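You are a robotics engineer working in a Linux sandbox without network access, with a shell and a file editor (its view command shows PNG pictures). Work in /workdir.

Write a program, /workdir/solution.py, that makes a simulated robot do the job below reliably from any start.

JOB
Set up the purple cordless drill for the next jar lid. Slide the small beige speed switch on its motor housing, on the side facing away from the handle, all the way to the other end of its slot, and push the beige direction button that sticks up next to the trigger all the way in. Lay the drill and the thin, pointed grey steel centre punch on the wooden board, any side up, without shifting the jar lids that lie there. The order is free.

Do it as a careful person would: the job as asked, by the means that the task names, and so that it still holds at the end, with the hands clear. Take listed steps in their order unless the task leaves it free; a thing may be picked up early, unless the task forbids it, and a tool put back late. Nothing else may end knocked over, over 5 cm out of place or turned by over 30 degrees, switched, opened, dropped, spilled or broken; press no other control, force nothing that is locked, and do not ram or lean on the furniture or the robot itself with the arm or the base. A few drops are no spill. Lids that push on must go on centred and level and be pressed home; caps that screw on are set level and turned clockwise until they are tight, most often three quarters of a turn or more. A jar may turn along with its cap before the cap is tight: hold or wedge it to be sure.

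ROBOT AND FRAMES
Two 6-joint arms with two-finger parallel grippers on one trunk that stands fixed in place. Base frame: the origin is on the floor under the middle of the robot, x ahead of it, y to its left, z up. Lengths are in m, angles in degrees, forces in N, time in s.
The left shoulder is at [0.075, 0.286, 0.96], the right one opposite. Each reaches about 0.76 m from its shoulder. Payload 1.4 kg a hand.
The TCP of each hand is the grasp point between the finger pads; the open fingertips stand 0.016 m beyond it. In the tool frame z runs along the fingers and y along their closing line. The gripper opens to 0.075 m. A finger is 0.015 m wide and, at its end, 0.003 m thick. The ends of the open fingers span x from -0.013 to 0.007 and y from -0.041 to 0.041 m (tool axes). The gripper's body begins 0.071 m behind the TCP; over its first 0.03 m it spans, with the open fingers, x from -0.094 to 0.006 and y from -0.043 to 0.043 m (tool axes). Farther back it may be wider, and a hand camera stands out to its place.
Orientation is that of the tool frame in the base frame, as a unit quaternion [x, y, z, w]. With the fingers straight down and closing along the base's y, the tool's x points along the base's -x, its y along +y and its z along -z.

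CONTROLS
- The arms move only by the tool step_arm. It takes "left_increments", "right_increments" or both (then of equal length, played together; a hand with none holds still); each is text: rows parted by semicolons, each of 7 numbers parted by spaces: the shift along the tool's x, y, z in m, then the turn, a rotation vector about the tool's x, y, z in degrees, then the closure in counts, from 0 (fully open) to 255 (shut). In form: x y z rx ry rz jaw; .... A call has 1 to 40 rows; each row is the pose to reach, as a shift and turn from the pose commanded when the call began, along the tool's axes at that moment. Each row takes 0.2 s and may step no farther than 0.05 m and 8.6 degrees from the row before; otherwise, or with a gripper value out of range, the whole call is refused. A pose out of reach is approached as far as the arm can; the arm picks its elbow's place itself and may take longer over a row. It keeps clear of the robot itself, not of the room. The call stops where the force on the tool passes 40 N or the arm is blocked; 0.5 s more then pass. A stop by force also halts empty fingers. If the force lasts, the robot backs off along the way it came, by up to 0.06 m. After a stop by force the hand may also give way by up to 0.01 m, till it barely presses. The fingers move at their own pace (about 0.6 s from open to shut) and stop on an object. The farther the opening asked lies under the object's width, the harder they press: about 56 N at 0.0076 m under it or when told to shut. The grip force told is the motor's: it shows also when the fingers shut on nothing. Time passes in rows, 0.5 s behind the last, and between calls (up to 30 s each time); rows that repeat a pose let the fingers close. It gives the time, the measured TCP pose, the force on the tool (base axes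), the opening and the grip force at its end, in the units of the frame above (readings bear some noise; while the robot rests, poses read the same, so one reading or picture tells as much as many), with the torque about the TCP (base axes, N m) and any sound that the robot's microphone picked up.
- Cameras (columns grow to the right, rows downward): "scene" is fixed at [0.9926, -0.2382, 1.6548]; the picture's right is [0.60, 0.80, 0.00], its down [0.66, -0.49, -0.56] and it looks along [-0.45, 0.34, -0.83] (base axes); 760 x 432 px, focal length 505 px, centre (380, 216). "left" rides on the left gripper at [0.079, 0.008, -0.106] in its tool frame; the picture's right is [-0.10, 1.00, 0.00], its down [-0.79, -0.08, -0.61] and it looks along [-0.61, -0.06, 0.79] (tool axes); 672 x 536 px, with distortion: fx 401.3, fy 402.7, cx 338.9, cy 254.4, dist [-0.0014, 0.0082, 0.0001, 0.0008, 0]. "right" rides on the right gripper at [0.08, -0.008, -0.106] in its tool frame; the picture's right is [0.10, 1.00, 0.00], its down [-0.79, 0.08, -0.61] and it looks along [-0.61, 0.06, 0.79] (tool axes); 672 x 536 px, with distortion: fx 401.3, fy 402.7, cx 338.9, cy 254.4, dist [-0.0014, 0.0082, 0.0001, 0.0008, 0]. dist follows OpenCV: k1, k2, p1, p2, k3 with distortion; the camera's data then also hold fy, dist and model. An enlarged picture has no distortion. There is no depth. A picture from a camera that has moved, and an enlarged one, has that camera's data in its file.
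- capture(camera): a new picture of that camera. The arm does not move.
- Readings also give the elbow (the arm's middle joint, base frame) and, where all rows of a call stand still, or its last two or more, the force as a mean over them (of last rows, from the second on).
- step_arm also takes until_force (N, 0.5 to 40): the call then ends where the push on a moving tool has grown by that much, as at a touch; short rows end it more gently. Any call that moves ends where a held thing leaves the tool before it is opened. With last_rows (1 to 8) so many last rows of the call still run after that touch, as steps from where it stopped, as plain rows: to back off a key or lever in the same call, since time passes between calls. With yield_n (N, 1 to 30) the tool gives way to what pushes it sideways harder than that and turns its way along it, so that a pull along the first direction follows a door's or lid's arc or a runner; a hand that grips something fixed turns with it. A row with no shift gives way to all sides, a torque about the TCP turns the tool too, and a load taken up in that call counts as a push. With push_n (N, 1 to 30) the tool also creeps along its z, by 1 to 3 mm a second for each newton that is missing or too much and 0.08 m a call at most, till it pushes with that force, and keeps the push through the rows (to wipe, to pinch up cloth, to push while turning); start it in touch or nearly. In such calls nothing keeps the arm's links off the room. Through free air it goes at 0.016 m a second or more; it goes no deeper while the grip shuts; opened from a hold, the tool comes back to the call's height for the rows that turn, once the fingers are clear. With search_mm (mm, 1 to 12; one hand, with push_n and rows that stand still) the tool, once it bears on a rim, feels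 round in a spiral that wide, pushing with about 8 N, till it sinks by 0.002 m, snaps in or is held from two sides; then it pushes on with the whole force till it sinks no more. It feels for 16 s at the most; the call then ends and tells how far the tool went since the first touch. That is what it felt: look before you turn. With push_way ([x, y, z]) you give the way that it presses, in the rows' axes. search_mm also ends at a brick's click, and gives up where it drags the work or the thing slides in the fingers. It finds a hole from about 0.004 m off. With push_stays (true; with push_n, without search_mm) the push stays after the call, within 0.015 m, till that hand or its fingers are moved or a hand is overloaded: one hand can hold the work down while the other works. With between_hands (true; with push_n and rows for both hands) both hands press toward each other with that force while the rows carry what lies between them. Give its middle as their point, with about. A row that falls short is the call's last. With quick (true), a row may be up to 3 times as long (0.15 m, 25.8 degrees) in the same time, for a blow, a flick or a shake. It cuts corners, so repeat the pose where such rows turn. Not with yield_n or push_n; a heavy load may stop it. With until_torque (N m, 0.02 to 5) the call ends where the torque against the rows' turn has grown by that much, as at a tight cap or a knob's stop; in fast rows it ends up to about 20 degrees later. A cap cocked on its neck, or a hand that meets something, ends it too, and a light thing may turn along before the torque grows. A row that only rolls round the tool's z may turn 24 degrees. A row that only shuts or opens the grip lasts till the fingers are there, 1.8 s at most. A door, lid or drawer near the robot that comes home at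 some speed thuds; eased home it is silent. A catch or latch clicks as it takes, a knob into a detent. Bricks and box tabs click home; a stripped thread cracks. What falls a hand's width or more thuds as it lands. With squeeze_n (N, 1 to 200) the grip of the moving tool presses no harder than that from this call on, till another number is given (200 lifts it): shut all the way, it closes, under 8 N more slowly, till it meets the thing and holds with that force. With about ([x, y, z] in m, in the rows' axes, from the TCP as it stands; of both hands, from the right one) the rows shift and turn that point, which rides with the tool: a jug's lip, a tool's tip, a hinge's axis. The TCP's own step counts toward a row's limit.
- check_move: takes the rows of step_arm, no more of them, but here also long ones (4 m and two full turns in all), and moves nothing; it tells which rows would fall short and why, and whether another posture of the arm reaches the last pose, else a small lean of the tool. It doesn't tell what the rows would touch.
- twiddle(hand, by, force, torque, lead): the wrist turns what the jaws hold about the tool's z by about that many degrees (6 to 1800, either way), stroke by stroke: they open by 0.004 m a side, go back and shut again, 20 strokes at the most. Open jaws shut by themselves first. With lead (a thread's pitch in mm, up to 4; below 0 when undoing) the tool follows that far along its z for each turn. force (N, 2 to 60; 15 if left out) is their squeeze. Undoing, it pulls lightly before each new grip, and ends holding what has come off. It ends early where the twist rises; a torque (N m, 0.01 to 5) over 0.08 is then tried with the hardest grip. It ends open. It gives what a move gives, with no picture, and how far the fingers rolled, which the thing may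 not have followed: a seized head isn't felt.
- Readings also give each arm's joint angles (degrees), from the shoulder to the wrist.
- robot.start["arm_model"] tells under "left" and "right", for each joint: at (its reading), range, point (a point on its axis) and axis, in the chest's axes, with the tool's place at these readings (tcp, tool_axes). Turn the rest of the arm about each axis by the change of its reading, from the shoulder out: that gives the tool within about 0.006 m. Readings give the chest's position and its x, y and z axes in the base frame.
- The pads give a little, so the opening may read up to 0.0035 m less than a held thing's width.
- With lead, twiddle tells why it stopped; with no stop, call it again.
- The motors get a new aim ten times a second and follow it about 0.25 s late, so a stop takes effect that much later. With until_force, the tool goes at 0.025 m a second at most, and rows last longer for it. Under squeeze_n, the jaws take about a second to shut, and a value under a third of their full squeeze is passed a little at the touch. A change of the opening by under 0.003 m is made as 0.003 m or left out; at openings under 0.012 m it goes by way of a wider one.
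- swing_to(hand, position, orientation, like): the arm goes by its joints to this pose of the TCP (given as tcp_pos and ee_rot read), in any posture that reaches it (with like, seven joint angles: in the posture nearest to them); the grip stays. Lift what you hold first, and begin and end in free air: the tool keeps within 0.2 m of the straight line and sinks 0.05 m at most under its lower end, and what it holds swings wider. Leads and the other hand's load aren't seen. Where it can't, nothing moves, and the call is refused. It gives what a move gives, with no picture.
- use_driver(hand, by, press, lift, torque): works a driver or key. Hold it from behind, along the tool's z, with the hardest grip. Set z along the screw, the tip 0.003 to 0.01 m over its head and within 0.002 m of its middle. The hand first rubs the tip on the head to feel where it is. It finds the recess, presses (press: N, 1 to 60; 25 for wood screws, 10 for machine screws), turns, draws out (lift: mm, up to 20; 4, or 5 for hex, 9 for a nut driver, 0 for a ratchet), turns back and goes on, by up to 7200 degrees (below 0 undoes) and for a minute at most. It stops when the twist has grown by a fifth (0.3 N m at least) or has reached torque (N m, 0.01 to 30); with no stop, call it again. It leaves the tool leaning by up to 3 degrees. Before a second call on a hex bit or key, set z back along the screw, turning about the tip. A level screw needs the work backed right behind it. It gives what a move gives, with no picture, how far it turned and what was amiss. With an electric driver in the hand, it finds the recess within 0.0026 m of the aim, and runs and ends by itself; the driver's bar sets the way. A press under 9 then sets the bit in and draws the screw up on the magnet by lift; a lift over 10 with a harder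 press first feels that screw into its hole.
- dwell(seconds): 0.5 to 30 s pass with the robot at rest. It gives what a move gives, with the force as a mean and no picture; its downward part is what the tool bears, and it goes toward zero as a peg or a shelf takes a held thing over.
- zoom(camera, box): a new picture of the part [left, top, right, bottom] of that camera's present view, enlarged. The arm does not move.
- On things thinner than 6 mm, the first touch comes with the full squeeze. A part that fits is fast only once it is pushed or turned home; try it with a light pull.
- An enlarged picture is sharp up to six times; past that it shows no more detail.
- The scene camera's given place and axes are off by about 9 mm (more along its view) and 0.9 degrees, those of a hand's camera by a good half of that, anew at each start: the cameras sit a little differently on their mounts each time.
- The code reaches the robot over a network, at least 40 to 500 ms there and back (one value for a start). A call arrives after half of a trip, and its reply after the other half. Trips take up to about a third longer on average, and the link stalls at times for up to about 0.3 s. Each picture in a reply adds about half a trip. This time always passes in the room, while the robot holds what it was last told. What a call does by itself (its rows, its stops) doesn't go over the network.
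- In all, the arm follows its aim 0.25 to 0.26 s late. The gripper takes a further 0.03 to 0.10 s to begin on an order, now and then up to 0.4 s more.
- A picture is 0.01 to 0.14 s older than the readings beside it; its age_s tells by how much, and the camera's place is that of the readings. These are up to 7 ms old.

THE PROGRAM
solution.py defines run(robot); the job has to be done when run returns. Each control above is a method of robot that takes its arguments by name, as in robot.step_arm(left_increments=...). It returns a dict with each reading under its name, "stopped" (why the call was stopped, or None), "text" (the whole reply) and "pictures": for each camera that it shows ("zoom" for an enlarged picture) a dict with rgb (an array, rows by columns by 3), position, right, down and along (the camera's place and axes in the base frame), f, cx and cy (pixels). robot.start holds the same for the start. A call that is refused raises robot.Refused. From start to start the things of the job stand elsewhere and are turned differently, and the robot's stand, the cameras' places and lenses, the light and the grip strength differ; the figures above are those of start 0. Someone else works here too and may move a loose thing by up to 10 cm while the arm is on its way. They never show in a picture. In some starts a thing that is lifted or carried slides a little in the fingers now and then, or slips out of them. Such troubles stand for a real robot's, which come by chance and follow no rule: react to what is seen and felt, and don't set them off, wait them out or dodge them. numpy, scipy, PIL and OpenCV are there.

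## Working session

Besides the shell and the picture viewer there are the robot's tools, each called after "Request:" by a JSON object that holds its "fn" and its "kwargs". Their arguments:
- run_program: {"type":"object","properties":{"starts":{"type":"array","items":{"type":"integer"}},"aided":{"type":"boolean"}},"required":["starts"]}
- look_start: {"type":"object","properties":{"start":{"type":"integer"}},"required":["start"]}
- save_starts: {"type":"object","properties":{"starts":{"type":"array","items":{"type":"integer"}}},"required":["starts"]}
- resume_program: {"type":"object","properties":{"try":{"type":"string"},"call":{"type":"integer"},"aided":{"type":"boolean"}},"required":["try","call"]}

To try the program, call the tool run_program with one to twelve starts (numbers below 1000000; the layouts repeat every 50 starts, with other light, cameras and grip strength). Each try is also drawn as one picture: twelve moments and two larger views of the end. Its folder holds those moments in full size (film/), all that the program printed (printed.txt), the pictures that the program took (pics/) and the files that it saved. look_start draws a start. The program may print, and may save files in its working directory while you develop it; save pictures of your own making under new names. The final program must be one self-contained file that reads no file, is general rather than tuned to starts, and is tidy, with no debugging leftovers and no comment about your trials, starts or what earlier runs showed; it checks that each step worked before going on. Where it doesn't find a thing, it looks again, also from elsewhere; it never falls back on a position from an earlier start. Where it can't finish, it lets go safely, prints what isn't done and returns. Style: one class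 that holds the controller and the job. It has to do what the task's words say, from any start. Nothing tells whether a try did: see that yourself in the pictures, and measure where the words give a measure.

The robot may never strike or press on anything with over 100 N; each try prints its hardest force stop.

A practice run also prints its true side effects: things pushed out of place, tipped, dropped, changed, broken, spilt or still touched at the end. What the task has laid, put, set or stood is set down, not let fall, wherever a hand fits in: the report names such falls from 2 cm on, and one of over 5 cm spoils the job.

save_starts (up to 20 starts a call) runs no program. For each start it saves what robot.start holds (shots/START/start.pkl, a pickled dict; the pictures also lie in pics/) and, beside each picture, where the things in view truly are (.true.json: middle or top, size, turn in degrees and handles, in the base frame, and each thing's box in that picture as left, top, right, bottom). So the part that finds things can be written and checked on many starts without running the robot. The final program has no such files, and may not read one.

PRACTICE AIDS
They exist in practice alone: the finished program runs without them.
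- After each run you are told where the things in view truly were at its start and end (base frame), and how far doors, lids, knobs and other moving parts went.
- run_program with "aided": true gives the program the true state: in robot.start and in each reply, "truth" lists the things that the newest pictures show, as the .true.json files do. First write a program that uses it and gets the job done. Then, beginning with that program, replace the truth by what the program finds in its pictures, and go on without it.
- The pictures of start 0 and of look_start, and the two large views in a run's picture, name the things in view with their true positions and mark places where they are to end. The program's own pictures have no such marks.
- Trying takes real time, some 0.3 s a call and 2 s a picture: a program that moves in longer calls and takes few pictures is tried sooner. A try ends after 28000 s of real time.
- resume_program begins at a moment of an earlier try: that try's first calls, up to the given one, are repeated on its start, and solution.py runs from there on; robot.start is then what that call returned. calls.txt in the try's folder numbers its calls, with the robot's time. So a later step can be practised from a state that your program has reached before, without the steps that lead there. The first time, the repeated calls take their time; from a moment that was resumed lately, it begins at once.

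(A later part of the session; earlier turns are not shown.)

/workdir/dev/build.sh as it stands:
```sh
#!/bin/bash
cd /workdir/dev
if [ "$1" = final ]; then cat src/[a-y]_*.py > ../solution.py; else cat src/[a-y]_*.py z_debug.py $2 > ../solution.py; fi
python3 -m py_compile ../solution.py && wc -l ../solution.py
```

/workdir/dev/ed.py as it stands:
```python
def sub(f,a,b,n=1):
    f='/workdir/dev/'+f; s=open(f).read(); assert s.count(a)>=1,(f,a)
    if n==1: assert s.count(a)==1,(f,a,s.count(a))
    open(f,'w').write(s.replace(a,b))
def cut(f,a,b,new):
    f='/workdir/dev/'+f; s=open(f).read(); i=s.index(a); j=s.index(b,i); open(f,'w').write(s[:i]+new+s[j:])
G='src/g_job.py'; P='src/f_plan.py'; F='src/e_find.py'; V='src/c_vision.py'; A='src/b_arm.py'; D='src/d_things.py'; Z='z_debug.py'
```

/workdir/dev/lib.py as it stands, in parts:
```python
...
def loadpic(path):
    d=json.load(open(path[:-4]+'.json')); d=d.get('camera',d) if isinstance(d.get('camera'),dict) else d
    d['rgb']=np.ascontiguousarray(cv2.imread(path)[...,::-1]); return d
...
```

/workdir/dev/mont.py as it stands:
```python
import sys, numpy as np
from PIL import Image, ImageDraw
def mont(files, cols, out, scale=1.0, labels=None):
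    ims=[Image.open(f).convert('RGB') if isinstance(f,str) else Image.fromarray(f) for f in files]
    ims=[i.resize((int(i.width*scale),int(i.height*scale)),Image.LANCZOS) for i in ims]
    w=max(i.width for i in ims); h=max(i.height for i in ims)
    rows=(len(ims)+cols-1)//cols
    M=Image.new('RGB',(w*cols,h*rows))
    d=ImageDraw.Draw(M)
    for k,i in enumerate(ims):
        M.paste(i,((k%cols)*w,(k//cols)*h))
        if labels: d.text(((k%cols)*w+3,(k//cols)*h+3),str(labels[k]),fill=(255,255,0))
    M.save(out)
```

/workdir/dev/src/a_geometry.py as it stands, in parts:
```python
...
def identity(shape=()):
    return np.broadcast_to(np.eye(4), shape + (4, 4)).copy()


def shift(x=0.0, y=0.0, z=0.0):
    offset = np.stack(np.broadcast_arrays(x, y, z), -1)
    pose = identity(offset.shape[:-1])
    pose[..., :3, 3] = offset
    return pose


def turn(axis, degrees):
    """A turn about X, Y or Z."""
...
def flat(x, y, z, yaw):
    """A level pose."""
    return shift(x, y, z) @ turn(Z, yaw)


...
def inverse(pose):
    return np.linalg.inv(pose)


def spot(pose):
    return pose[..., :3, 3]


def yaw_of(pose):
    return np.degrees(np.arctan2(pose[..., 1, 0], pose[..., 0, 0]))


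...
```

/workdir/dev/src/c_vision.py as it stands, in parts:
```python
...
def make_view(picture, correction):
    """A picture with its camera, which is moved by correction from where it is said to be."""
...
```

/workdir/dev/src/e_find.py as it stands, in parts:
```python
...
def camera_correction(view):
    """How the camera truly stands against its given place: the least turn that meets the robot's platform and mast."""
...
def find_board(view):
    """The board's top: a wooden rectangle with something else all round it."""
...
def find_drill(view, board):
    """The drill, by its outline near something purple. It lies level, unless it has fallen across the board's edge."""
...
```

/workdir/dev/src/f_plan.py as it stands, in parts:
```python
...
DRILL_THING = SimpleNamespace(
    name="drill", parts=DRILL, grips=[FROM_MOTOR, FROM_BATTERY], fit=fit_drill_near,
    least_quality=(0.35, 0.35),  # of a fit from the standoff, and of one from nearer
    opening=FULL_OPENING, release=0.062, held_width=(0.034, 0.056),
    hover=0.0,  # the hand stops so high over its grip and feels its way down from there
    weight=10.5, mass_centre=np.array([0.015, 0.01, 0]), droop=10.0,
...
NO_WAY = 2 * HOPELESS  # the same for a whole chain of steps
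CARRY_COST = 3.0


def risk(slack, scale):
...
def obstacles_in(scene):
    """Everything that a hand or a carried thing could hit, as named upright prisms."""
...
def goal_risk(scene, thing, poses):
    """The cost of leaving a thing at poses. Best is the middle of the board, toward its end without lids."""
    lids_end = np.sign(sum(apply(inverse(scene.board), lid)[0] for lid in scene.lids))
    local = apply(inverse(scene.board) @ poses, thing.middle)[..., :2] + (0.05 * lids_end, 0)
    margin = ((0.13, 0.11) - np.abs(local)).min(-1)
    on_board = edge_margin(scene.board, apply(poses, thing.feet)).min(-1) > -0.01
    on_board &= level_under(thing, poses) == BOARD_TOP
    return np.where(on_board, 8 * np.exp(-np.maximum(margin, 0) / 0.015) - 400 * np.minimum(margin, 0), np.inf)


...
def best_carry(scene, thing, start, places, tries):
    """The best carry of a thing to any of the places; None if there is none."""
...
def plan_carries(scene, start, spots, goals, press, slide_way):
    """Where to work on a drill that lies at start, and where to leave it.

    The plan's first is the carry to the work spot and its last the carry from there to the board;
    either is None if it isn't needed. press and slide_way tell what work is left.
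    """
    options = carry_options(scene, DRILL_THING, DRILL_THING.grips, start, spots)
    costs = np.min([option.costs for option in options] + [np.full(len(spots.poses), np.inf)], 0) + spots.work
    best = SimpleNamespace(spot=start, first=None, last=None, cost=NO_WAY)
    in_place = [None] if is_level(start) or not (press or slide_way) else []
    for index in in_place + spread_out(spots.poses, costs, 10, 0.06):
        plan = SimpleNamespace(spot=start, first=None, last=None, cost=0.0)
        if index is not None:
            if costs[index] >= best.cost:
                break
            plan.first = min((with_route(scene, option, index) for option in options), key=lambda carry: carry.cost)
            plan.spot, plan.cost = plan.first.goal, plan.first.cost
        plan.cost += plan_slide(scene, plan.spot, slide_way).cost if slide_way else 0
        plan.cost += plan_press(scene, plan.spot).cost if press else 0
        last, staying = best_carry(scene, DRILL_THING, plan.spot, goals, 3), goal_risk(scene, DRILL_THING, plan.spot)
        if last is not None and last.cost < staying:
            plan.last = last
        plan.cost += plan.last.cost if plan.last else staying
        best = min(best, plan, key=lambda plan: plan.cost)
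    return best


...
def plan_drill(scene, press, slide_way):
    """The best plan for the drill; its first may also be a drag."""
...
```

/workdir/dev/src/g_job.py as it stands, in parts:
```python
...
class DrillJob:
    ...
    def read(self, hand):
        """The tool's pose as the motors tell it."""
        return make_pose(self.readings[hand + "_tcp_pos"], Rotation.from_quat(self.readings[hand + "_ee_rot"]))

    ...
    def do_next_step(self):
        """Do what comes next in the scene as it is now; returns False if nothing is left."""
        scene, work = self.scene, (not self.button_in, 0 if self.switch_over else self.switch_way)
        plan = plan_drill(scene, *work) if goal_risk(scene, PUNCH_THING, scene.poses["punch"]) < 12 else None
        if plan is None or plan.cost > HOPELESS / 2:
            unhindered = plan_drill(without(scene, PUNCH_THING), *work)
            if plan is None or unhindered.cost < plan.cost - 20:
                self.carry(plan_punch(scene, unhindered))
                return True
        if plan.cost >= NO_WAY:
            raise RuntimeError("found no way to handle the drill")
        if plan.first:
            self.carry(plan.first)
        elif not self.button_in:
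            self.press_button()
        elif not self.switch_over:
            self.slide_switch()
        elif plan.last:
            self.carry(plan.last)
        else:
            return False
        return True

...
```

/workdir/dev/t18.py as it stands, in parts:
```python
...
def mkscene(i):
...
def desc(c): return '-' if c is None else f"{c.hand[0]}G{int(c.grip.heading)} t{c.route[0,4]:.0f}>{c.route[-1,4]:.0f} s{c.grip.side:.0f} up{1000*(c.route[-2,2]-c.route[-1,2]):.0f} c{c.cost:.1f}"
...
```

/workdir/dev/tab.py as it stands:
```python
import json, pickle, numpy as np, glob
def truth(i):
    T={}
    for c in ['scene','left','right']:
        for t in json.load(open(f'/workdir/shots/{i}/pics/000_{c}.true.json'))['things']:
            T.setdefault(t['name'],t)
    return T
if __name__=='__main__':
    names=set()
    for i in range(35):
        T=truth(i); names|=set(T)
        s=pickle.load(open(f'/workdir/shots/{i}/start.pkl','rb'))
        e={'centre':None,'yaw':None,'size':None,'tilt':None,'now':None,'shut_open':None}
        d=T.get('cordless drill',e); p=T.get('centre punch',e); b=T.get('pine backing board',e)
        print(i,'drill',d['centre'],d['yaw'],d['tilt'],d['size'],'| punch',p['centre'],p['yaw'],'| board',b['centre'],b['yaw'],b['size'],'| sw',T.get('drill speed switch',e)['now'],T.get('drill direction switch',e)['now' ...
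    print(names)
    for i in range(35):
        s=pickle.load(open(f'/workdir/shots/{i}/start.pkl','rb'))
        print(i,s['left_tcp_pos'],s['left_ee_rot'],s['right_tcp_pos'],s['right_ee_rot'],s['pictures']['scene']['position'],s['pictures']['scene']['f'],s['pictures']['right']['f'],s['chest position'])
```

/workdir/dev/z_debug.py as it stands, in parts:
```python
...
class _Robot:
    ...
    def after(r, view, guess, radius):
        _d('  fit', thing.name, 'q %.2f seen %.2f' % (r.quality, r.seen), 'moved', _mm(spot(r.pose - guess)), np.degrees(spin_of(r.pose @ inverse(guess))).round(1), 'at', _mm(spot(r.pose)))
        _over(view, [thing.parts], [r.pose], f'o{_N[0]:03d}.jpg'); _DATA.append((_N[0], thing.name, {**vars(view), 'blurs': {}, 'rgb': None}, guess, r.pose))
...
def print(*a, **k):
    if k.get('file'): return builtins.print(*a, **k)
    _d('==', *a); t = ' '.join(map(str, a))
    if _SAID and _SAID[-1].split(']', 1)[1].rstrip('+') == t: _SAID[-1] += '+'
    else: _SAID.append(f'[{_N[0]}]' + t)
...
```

```bash
cd /workdir; python3 - <<'E'
import cv2,numpy as np,glob
R={888279:((.537,.33,-35),(.608,.247),(.602,.234,-45)),269328:((.643,.299,-117),(.54,.244),(.548,.217,-138)),954746:((.376,.171,-165),(.531,.195),(.546,.207,17)),268811:((.573,.293,-99),(.532,.199),(.516,.203,-128)),69369:((.604,-.112,-79),(.609,-.226),(.577,-.22,-106)),41312:((.621,.427,-44),(.661,.338),(.681,.323,-45)),838121:((.607,.161,-66),(.458,.24),(.526,.23,125)),419243:((.588,.133,-96),(.549,.267),(.588,.238,76)),540655:((.613,.33,-52),(.619,.211),(.675,.229,-62)),914892:((.564,.21,-144),(.461,.19),(.584,.267,58)),819733:((.552,.349,-86),(.474,.253),(.531,.243,-97)),572856:((.449,.1,-173),(.535,.212),(.562,.186,58))}
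rot=lambda a:np.array([[np.cos(np.radians(a)),-np.sin(np.radians(a))],[np.sin(np.radians(a)),np.cos(np.radians(a))]])
I=[]
for s,(D,P,B) in R.items():
    loc=lambda p:(np.array(p[:2])-B[:2])@rot(B[2]); e=lambda p:int(1000*((.205,.134)-abs(loc(p))).min()); z=lambda p:int(1000*((.13,.11)-abs(loc(p)+(.05,0))).min())
    print(s,'edge: drill',e(D),'mass',e(D[:2]+rot(D[2])@(.015,.01)),'punch',e(P),'| zone',z(D),z(P))
    F=sorted(glob.glob(f'runs/045_start{s}/pics/*scene.png'))[-1]; i=cv2.imread(F); w=cv2.cvtColor(i,cv2.COLOR_BGR2HSV)
    i=cv2.resize(i[20:400,190:700],(400,298)); cv2.putText(i,str(s),(5,15),0,.5,(0,255,255)); I.append(i)
cv2.imwrite('view/c.png',np.vstack([np.hstack(I[k:k+4]) for k in (0,4,8)]))
E
```

```text
888279 edge: drill 91 mass 99 punch 120 | zone 66 84
269328 edge: drill 79 mass 89 punch 108 | zone 54 84
954746 edge: drill 31 mass 16 punch 126 | zone 6 97
268811 edge: drill 98 mass 107 punch 118 | zone 73 86
69369 edge: drill 93 mass 102 punch 101 | zone 68 77
41312 edge: drill 89 mass 92 punch 130 | zone 64 104
838121 edge: drill 102 mass 85 punch 84 | zone 77 32
419243 edge: drill 103 mass 89 punch 89 | zone 78 61
540655 edge: drill 86 mass 99 punch 76 | zone 61 52
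914892 edge: drill 120 mass 117 punch 70 | zone 96 46
819733 edge: drill 97 mass 110 punch 76 | zone 72 52
572856 edge: drill 72 mass 54 punch 97 | zone 47 72
```

View /workdir/view/c.png

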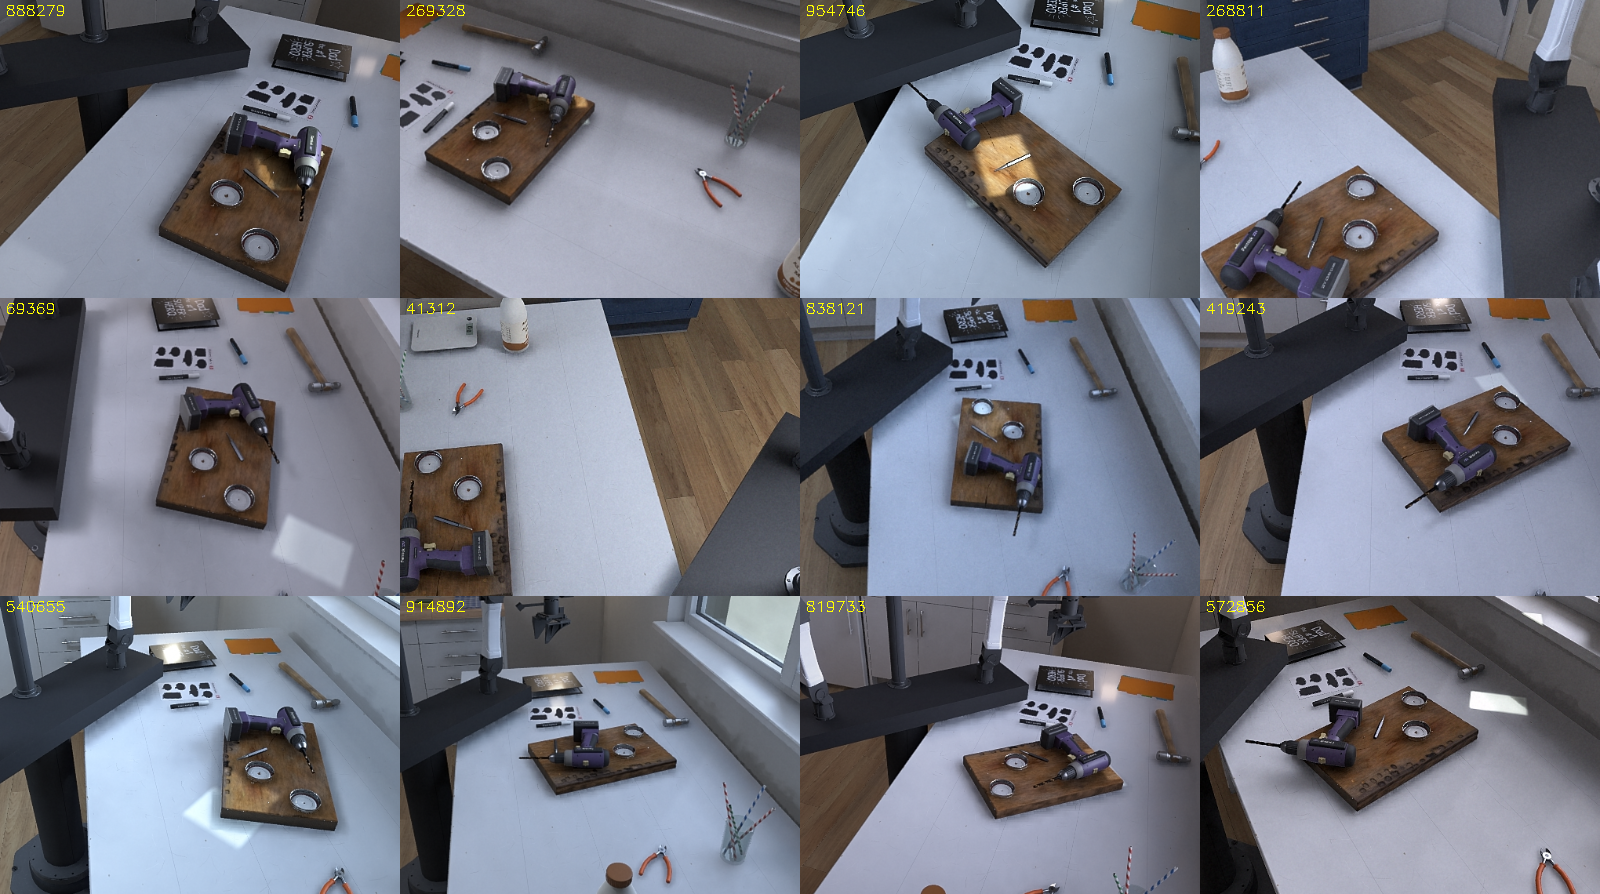

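```bash
cd /workdir/dev; python3 audit.py 25 38 2>/dev/null | grep zone | awk '{print $3, $1, "feet", $10}' | sort -n | head -14 | tr '\n' ';'; echo; cat all18.sh; cat > t88.py <<'E'
from lib import *
d='/workdir/runs/045_start954746/pics/'
F=sorted(glob.glob(d+'*scene.png'))[1:]; C=camera_correction(make_view(loadpic(F[0]),identity()))
for f in F[1:]:
    v=make_view(loadpic(f),C); b=find_board(v)
    if b is None: continue
    dr=find_drill(v,b)
    if dr is not None: print(f[-13:],spot(dr).round(3),round(yaw_of(dr)),'in board',(1000*spot(inverse(b)@dr)[:2]).round())
E
python3 t88.py
```

```text
-42 28/90 feet -57;24 25/23 feet 16;27 25/46 feet 15;29 31/227988 feet 21;30 30/607855 feet 24;31 26/56 feet 10;33 28/87 feet 25;34 30/140565 feet 29;39 37/559344 feet 0;45 31/555308 feet 36;46 29/88 feet 17;47 28/88 feet 21;47 31/612626 feet 21;49 31/759573 feet 11;
python3 t18.py $(seq 0 2 49) > /tmp/p_even.txt 2>&1 & python3 t18.py $(seq 1 2 49) > /tmp/p_odd.txt 2>&1; wait; cat /tmp/p_even.txt /tmp/p_odd.txt | sort -n
008_scene.png [ 0.595 -0.16   0.793] 135 in board [ -56. -369.]
027_scene.png [ 0.595 -0.16   0.793] 135 in board [ -56. -369.]
073_scene.png [ 0.595 -0.16   0.793] 135 in board [ -56. -369.]
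090_scene.png [ 0.595 -0.16   0.793] 135 in board [ -56. -369.]
135_scene.png [0.369 0.172 0.826] -167 in board [-176.   14.]
177_scene.png [0.369 0.172 0.826] -167 in board [-175.   14.]
234_scene.png [0.37  0.172 0.826] -165 in board [-174.   14.]
```

```bash
cd /workdir/dev; cp -r src bak/src_final_b; cat t18.py | head -30; time bash all18.sh > /tmp/before.txt; head -3 /tmp/before.txt | cut -c1-250
```

```text
from t14 import *
def mkscene(i):
    T=truth(i); b=T['pine backing board']; B=flat(*b['centre'][:2],BOARD_TOP,b['yaw']); D=tpose(T['cordless drill']); D[2,3]=0.793
    P=tpose(T['centre punch'])@shift(x=0.017)@turn(Z,180)
    sq=abs(T['cordless drill']['yaw']-90)<1
    # table from the drill: edge 0.155 beyond its centre on the switch side
    local=(MAP-spot(D)[:2])@D[:2,:2]; table=local[...,1]<0.155
    m=[t for n,t in T.items() if n=='chalk marker']; clutter=np.zeros_like(table)
    for n,t in T.items():
        if ('marker' in n or 'sticker' in n) and 'size' in t:
            h=np.array(t['size'][:2])*500; clutter|=footprint([solid('black',block((-h[0],h[0]),(-h[1],h[1]),(0,5)))],flat(*t['centre'],t.get('yaw',0)))
    sc=SimpleNamespace(board=B,lids=list(apply(B,[[.065,-.041,0],[.157,.063,0]])),poses={'drill':D,'punch':P},clutter=clutter,failures={h:[] for h in HANDS})
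    sc.support={TABLE_TOP:distance_to(~table)-0.03,BOARD_TOP:edge_margin(B,map_points(BOARD_TOP))-0.008}
    sc.obstacles=obstacles_in(sc); sc.table=table
    return sc
def pic(sc,plan,pc):
    im=np.full(MAP.shape[:2]+(3,),60,np.uint8); im[sc.table]=220; im[sc.clutter]=(255,120,120); im[footprint(BOARD,sc.board)]=(170,120,60); im[discs(sc.lids,LID_RADIUS)]=255; im[area_under(PLATFORM.corners)]=0
    im[footprint(DRILL,sc.poses['drill'])]=(150,150,150); im[footprint(PUNCH,sc.poses['punch'])]=0
    if plan:
        if plan.first: im[footprint(DRILL,plan.first.goal)]=(0,200,200)
        im[footprint(DRILL,plan.spot)]=(0,120,255)
        if plan.last: im[footprint(DRILL,plan.last.goal)]=(130,0,200)
    if pc: im[footprint(PUNCH,pc.goal)]=(0,200,0)
    return np.ascontiguousarray(im[40:280,60:340][::-1,::-1])
def desc(c): return '-' if c is None else f"{c.hand[0]}G{int(c.grip.heading)} t{c.route[0,4]:.0f}>{c.route[-1,4]:.0f} s{c.grip.side:.0f} up{1000*(c.route[-2,2]-c.route[-1,2]):.0f} c{c.cost:.1f}"
if __name__=='__main__':
  for i in map(int,sys.argv[1:]):
    sc=mkscene(i); t0=time.time(); keep=sc.obstacles.pop('punch'); plan=pc=None
    try:
        plan=plan_drill(sc,True,-1); t1=time.time(); sc.obstacles['punch']=keep
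0 24.3 | rG180 t30>30 s0 up0 c6.9 | W [0.46 0.  ] 180 | sl r 1.2 pr 1.2 | lG78 t35>35 s0 up66 c6.5 | P lG0 t15>15 s0 up54 c13.5 | 3s 0s
1 18.0 | rG-102 t30>10 s0 up102 c8.5 | W [0.34 0.02] -144 | sl r 2.5 pr 0.2 | lG78 t35>35 s0 up90 c6.8 | P lG180 t0>0 s-12 up42 c10.5 | 2s 0s
2 17.9 | rG-102 t38>10 s0 up102 c9.7 | W [ 0.42 -0.02] -168 | sl r 1.3 pr 0.4 | lG78 t35>35 s0 up102 c6.6 | P lG0 t30>30 s0 up54 c9.2 | 2s 0s
real	1m8.559s
user	2m11.034s
sys	0m1.451s
```

```bash
cd /workdir/dev; cat > /tmp/e4.py <<'E'
from ed import *
sub(P,"8 * np.exp(-np.maximum(margin, 0) / 0.015)","16 * np.exp(-np.maximum(margin, 0) / 0.015)")
sub(G,'scene.poses["punch"]) < 12 else','scene.poses["punch"]) < 20 else')
E
PYTHONPATH=. python3 /tmp/e4.py; bash all18.sh > /tmp/after.txt; python3 - <<'E'
import re
A=open('/tmp/before.txt').read().strip().split('\n'); B=open('/tmp/after.txt').read().strip().split('\n')
k=lambda l:[re.sub(r' c[\d.]+','',p) for p in l.split('|')[1:-1]]
print(len(A),len(B),'mean rise',sum(float(b.split()[1])-float(a.split()[1]) for a,b in zip(A,B))/len(A))
for a,b in zip(A,B):
    if k(a)!=k(b) or float(b.split()[1])-float(a.split()[1])>1: print(a.rsplit('|',1)[0]); print(b.rsplit('|',1)[0])
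E
```

```text
50 50 mean rise 0.10400000000000037
3 21.7 | rG-102 t38>10 s0 up114 c11.2 | W [0.34 0.02] -144 | sl r 2.8 pr 0.2 | lG78 t35>35 s0 up78 c7.8 | P lG180 t15>15 s0 up66 c9.2 
3 22.2 | rG-102 t38>10 s0 up114 c11.2 | W [0.34 0.02] -144 | sl r 2.8 pr 0.2 | lG78 t35>35 s0 up78 c8.3 | P lG180 t30>30 s0 up66 c9.7 
5 18.0 | rG-102 t38>10 s0 up102 c9.7 | W [ 0.42 -0.02] -168 | sl r 1.3 pr 0.4 | lG78 t35>35 s0 up102 c6.7 | P lG0 t0>0 s12 up30 c10.5 
5 18.2 | rG-102 t38>10 s0 up102 c9.7 | W [ 0.42 -0.02] -168 | sl r 1.3 pr 0.4 | lG78 t35>35 s0 up102 c6.9 | P lG0 t15>15 s0 up42 c10.8 
7 22.4 | rG180 t30>30 s0 up0 c6.9 | W [0.38 0.08] -156 | sl r 2.0 pr 0.2 | lG78 t35>35 s0 up66 c5.2 | P lG0 t30>30 s0 up42 c7.8 
7 22.4 | rG180 t30>30 s0 up0 c6.9 | W [0.38 0.08] -156 | sl r 2.0 pr 0.2 | lG78 t35>35 s0 up66 c5.3 | P lG0 t30>30 s0 up30 c8.5 
18 17.8 | rG-102 t38>10 s0 up114 c9.8 | W [0.34 0.02] -144 | sl r 3.0 pr 0.2 | lG78 t35>35 s0 up54 c5.3 | P lG0 t15>15 s0 up30 c7.5 
18 17.8 | rG-102 t38>10 s0 up114 c9.8 | W [0.34 0.02] -144 | sl r 3.0 pr 0.2 | lG78 t35>35 s0 up54 c5.3 | P lG0 t15>15 s0 up42 c7.9 
21 15.3 | rG-102 t30>10 s0 up102 c8.4 | W [0.38 0.02] -156 | sl r 1.5 pr 0.4 | lG78 t35>35 s0 up66 c5.1 | P lG0 t0>0 s0 up30 c6.9 
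21 15.4 | rG-102 t30>10 s0 up102 c8.4 | W [0.38 0.02] -156 | sl r 1.5 pr 0.4 | lG78 t35>35 s0 up66 c5.1 | P lG0 t0>0 s0 up42 c7.9 
22 24.1 | rG180 t30>30 s0 up0 c7.6 | W [0.38 0.08] -156 | sl r 2.1 pr 0.2 | lG78 t35>35 s0 up90 c6.6 | P lG0 t-22>-22 s0 up42 c8.5 
22 24.2 | rG180 t30>30 s0 up0 c7.6 | W [0.38 0.08] -156 | sl r 2.1 pr 0.2 | lG78 t35>35 s0 up102 c6.7 | P lG0 t-22>-22 s0 up42 c8.6 
23 27.7 | rG-102 t10>10 s0 up54 c8.2 | W [ 0.4  -0.08] 180 | sl r 1.2 pr 0.1 | lG78 t35>42 s0 up54 c18.2 | P lG0 t38>38 s0 up66 c14.1 
23 28.5 | rG-102 t10>0 s0 up126 c6.6 | W [ 0.34 -0.28] -12 | sl l 1.4 pr 0.1 | rG78 t35>48 s0 up30 c20.4 | P lG0 t38>38 s0 up42 c15.1 
24 18.9 | rG-102 t38>10 s0 up114 c10.5 | W [ 0.4  -0.04] -156 | sl r 2.5 pr 0.2 | lG78 t35>35 s0 up78 c5.7 | P lG0 t0>0 s0 up42 c7.2 
24 19.1 | rG-102 t38>10 s0 up114 c9.9 | W [0.34 0.04] -132 | sl r 3.6 pr 0.2 | lG78 t35>35 s0 up78 c5.8 | P lG0 t0>0 s0 up42 c6.9 
27 23.9 | rG180 t30>30 s0 up0 c6.9 | W [0.4  0.06] -156 | sl r 1.4 pr 0.4 | lG78 t35>35 s0 up102 c6.9 | P lG180 t30>30 s-12 up30 c11.1 
27 24.1 | rG180 t30>30 s0 up0 c6.9 | W [0.4  0.06] -156 | sl r 1.4 pr 0.4 | lG78 t35>35 s0 up90 c7.1 | P lG180 t38>38 s0 up42 c10.1 
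29 24.1 | rG180 t30>30 s0 up0 c7.6 | W [0.38 0.08] -156 | sl r 1.3 pr 0.2 | lG78 t35>35 s0 up90 c6.6 | P lG0 t15>15 s0 up30 c8.3 
29 24.2 | rG180 t30>30 s0 up0 c7.6 | W [0.38 0.08] -156 | sl r 1.3 pr 0.2 | lG78 t35>35 s0 up102 c6.7 | P lG0 t30>30 s0 up54 c8.3 
32 29.6 | rG180 t30>30 s0 up0 c6.6 | W [ 0.54 -0.04] -172 | sl r 5.3 pr 1.9 | - | P lG180 t0>0 s0 up42 c7.8 
32 29.9 | rG180 t30>30 s0 up0 c6.6 | W [ 0.54 -0.04] -172 | sl r 5.3 pr 1.9 | - | P lG180 t0>0 s0 up66 c8.6 
34 26.4 | rG180 t38>38 s0 up0 c7.6 | W [0.34 0.06] -144 | sl r 2.2 pr 0.1 | lG78 t35>35 s0 up54 c5.5 | P lG0 t30>30 s0 up42 c8.5 
34 26.4 | rG180 t38>38 s0 up0 c7.6 | W [0.34 0.06] -144 | sl r 2.2 pr 0.1 | lG78 t35>35 s0 up54 c5.5 | P lG0 t30>30 s0 up54 c9.3 
35 23.2 | rG180 t38>38 s0 up0 c7.4 | W [0.38 0.08] -156 | sl r 1.3 pr 0.2 | lG78 t35>35 s0 up66 c5.2 | P lG0 t0>0 s-12 up30 c8.7 
35 23.2 | rG180 t38>38 s0 up0 c7.4 | W [0.38 0.08] -156 | sl r 1.3 pr 0.2 | lG78 t35>35 s0 up66 c5.2 | P lG180 t0>0 s12 up30 c9.4 
39 25.5 | rG180 t38>38 s0 up0 c8.2 | W [0.38 0.08] -156 | sl r 1.3 pr 0.2 | lG78 t35>35 s0 up90 c6.6 | P lG180 t-10>-10 s0 up54 c9.2 
39 25.5 | rG180 t38>38 s0 up0 c8.2 | W [0.38 0.08] -156 | sl r 1.3 pr 0.2 | lG78 t35>35 s0 up90 c6.6 | P lG180 t-22>-22 s0 up42 c8.6 
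40 22.7 | rG180 t30>30 s0 up0 c6.1 | W [0.4 0. ] -168 | sl r 1.2 pr 0.4 | lG78 t35>35 s0 up102 c6.6 | P lG0 t-10>-10 s0 up30 c9.0 
40 22.8 | rG180 t30>30 s0 up0 c6.1 | W [0.4 0. ] -168 | sl r 1.2 pr 0.4 | lG78 t35>35 s0 up102 c6.7 | P lG0 t-22>-22 s0 up54 c9.1 
44 25.0 | rG180 t30>30 s0 up0 c6.3 | W [ 0.42 -0.02] -168 | sl r 2.1 pr 0.4 | lG78 t35>42 s0 up66 c9.4 | P lG180 t38>38 s0 up66 c12.5 
44 25.1 | rG180 t30>30 s0 up0 c6.3 | W [ 0.42 -0.02] -168 | sl r 2.1 pr 0.4 | lG78 t35>42 s0 up66 c9.5 | P lG180 t38>38 s0 up54 c13.4 
```

```bash
cd /workdir/dev; cp bak/src_final_b/*.py src/; cat > /tmp/e5.py <<'E'
from ed import *
sub(P,'''        last, staying = best_carry(scene, DRILL_THING, plan.spot, goals, 3), goal_risk(scene, DRILL_THING, plan.spot)
''','''        last = best_carry(scene, DRILL_THING, plan.spot, goals, 3)
        staying = STAYING_WEIGHT * goal_risk(scene, DRILL_THING, plan.spot)
''')
sub(P,'''CARRY_COST = 3.0
''','''CARRY_COST = 3.0
STAYING_WEIGHT = 2.0  # a drill that lies near the board's edge is worth another carry
''')
E
PYTHONPATH=. python3 /tmp/e5.py; bash all18.sh > /tmp/after.txt; python3 - <<'E'
import re
A=open('/tmp/before.txt').read().strip().split('\n'); B=open('/tmp/after.txt').read().strip().split('\n')
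k=lambda l:[re.sub(r' c[\d.]+','',p) for p in l.split('|')[1:-1]]
print(len(A),len(B),'mean rise',sum(float(b.split()[1])-float(a.split()[1]) for a,b in zip(A,B))/len(A))
for a,b in zip(A,B):
    if k(a)!=k(b) or float(b.split()[1])-float(a.split()[1])>1: print(a.rsplit('|',1)[0]); print(b.rsplit('|',1)[0])
E
cat > t89.py <<'E'
from t18 import *
sc=mkscene(46); sc.poses['punch']=flat(.531,.195,.798,92)@shift(x=.017)@turn(Z,180)
for dx in (0,.006,.012,.02):
    sc.poses['drill']=shift(dx)@flat(.376,.171,.826,-165); sc.obstacles=obstacles_in(sc); p=plan_drill(sc,False,0)
    print(dx,goal_risk(sc,DRILL_THING,sc.poses['drill']).round(1),round(p.cost,1),desc(p.first),desc(p.last),None if p.last is None else spot(inverse(sc.board)@p.last.goal).round(3))
E
python3 t89.py
```

```text
50 50 mean rise 0.02
0 5.0 6.7 - lG78 t35>35 s0 up54 c6.7 [-0.124 -0.036  0.033]
0.006 3.4 6.1 - lG78 t35>35 s0 up54 c6.1 [-0.117 -0.029  0.033]
0.012 2.3 4.7 - - None
0.02 1.4 2.8 - - None
```

```bash
cd /workdir/dev; awk 'length>120' src/*.py; ./build.sh final; cp ../solution.py bak/final_c.py; md5sum ../solution.py; diff bak/final_b.py bak/final_c.py; ls ../runs | grep -cE "start(396146|417723|373568|347763|736510|859924|749565|522997|303909|131275|797102|423308)$"
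```

```text
1806 ../solution.py
33a15be3254cb52ec7569d437a3be991  ../solution.py
874a875
> STAYING_WEIGHT = 2.0  # a drill that lies near the board's edge is worth another carry
1229c1230,1231
<         last, staying = best_carry(scene, DRILL_THING, plan.spot, goals, 3), goal_risk(scene, DRILL_THING, plan.spot)
---
>         last = best_carry(scene, DRILL_THING, plan.spot, goals, 3)
>         staying = STAYING_WEIGHT * goal_risk(scene, DRILL_THING, plan.spot)
0
```

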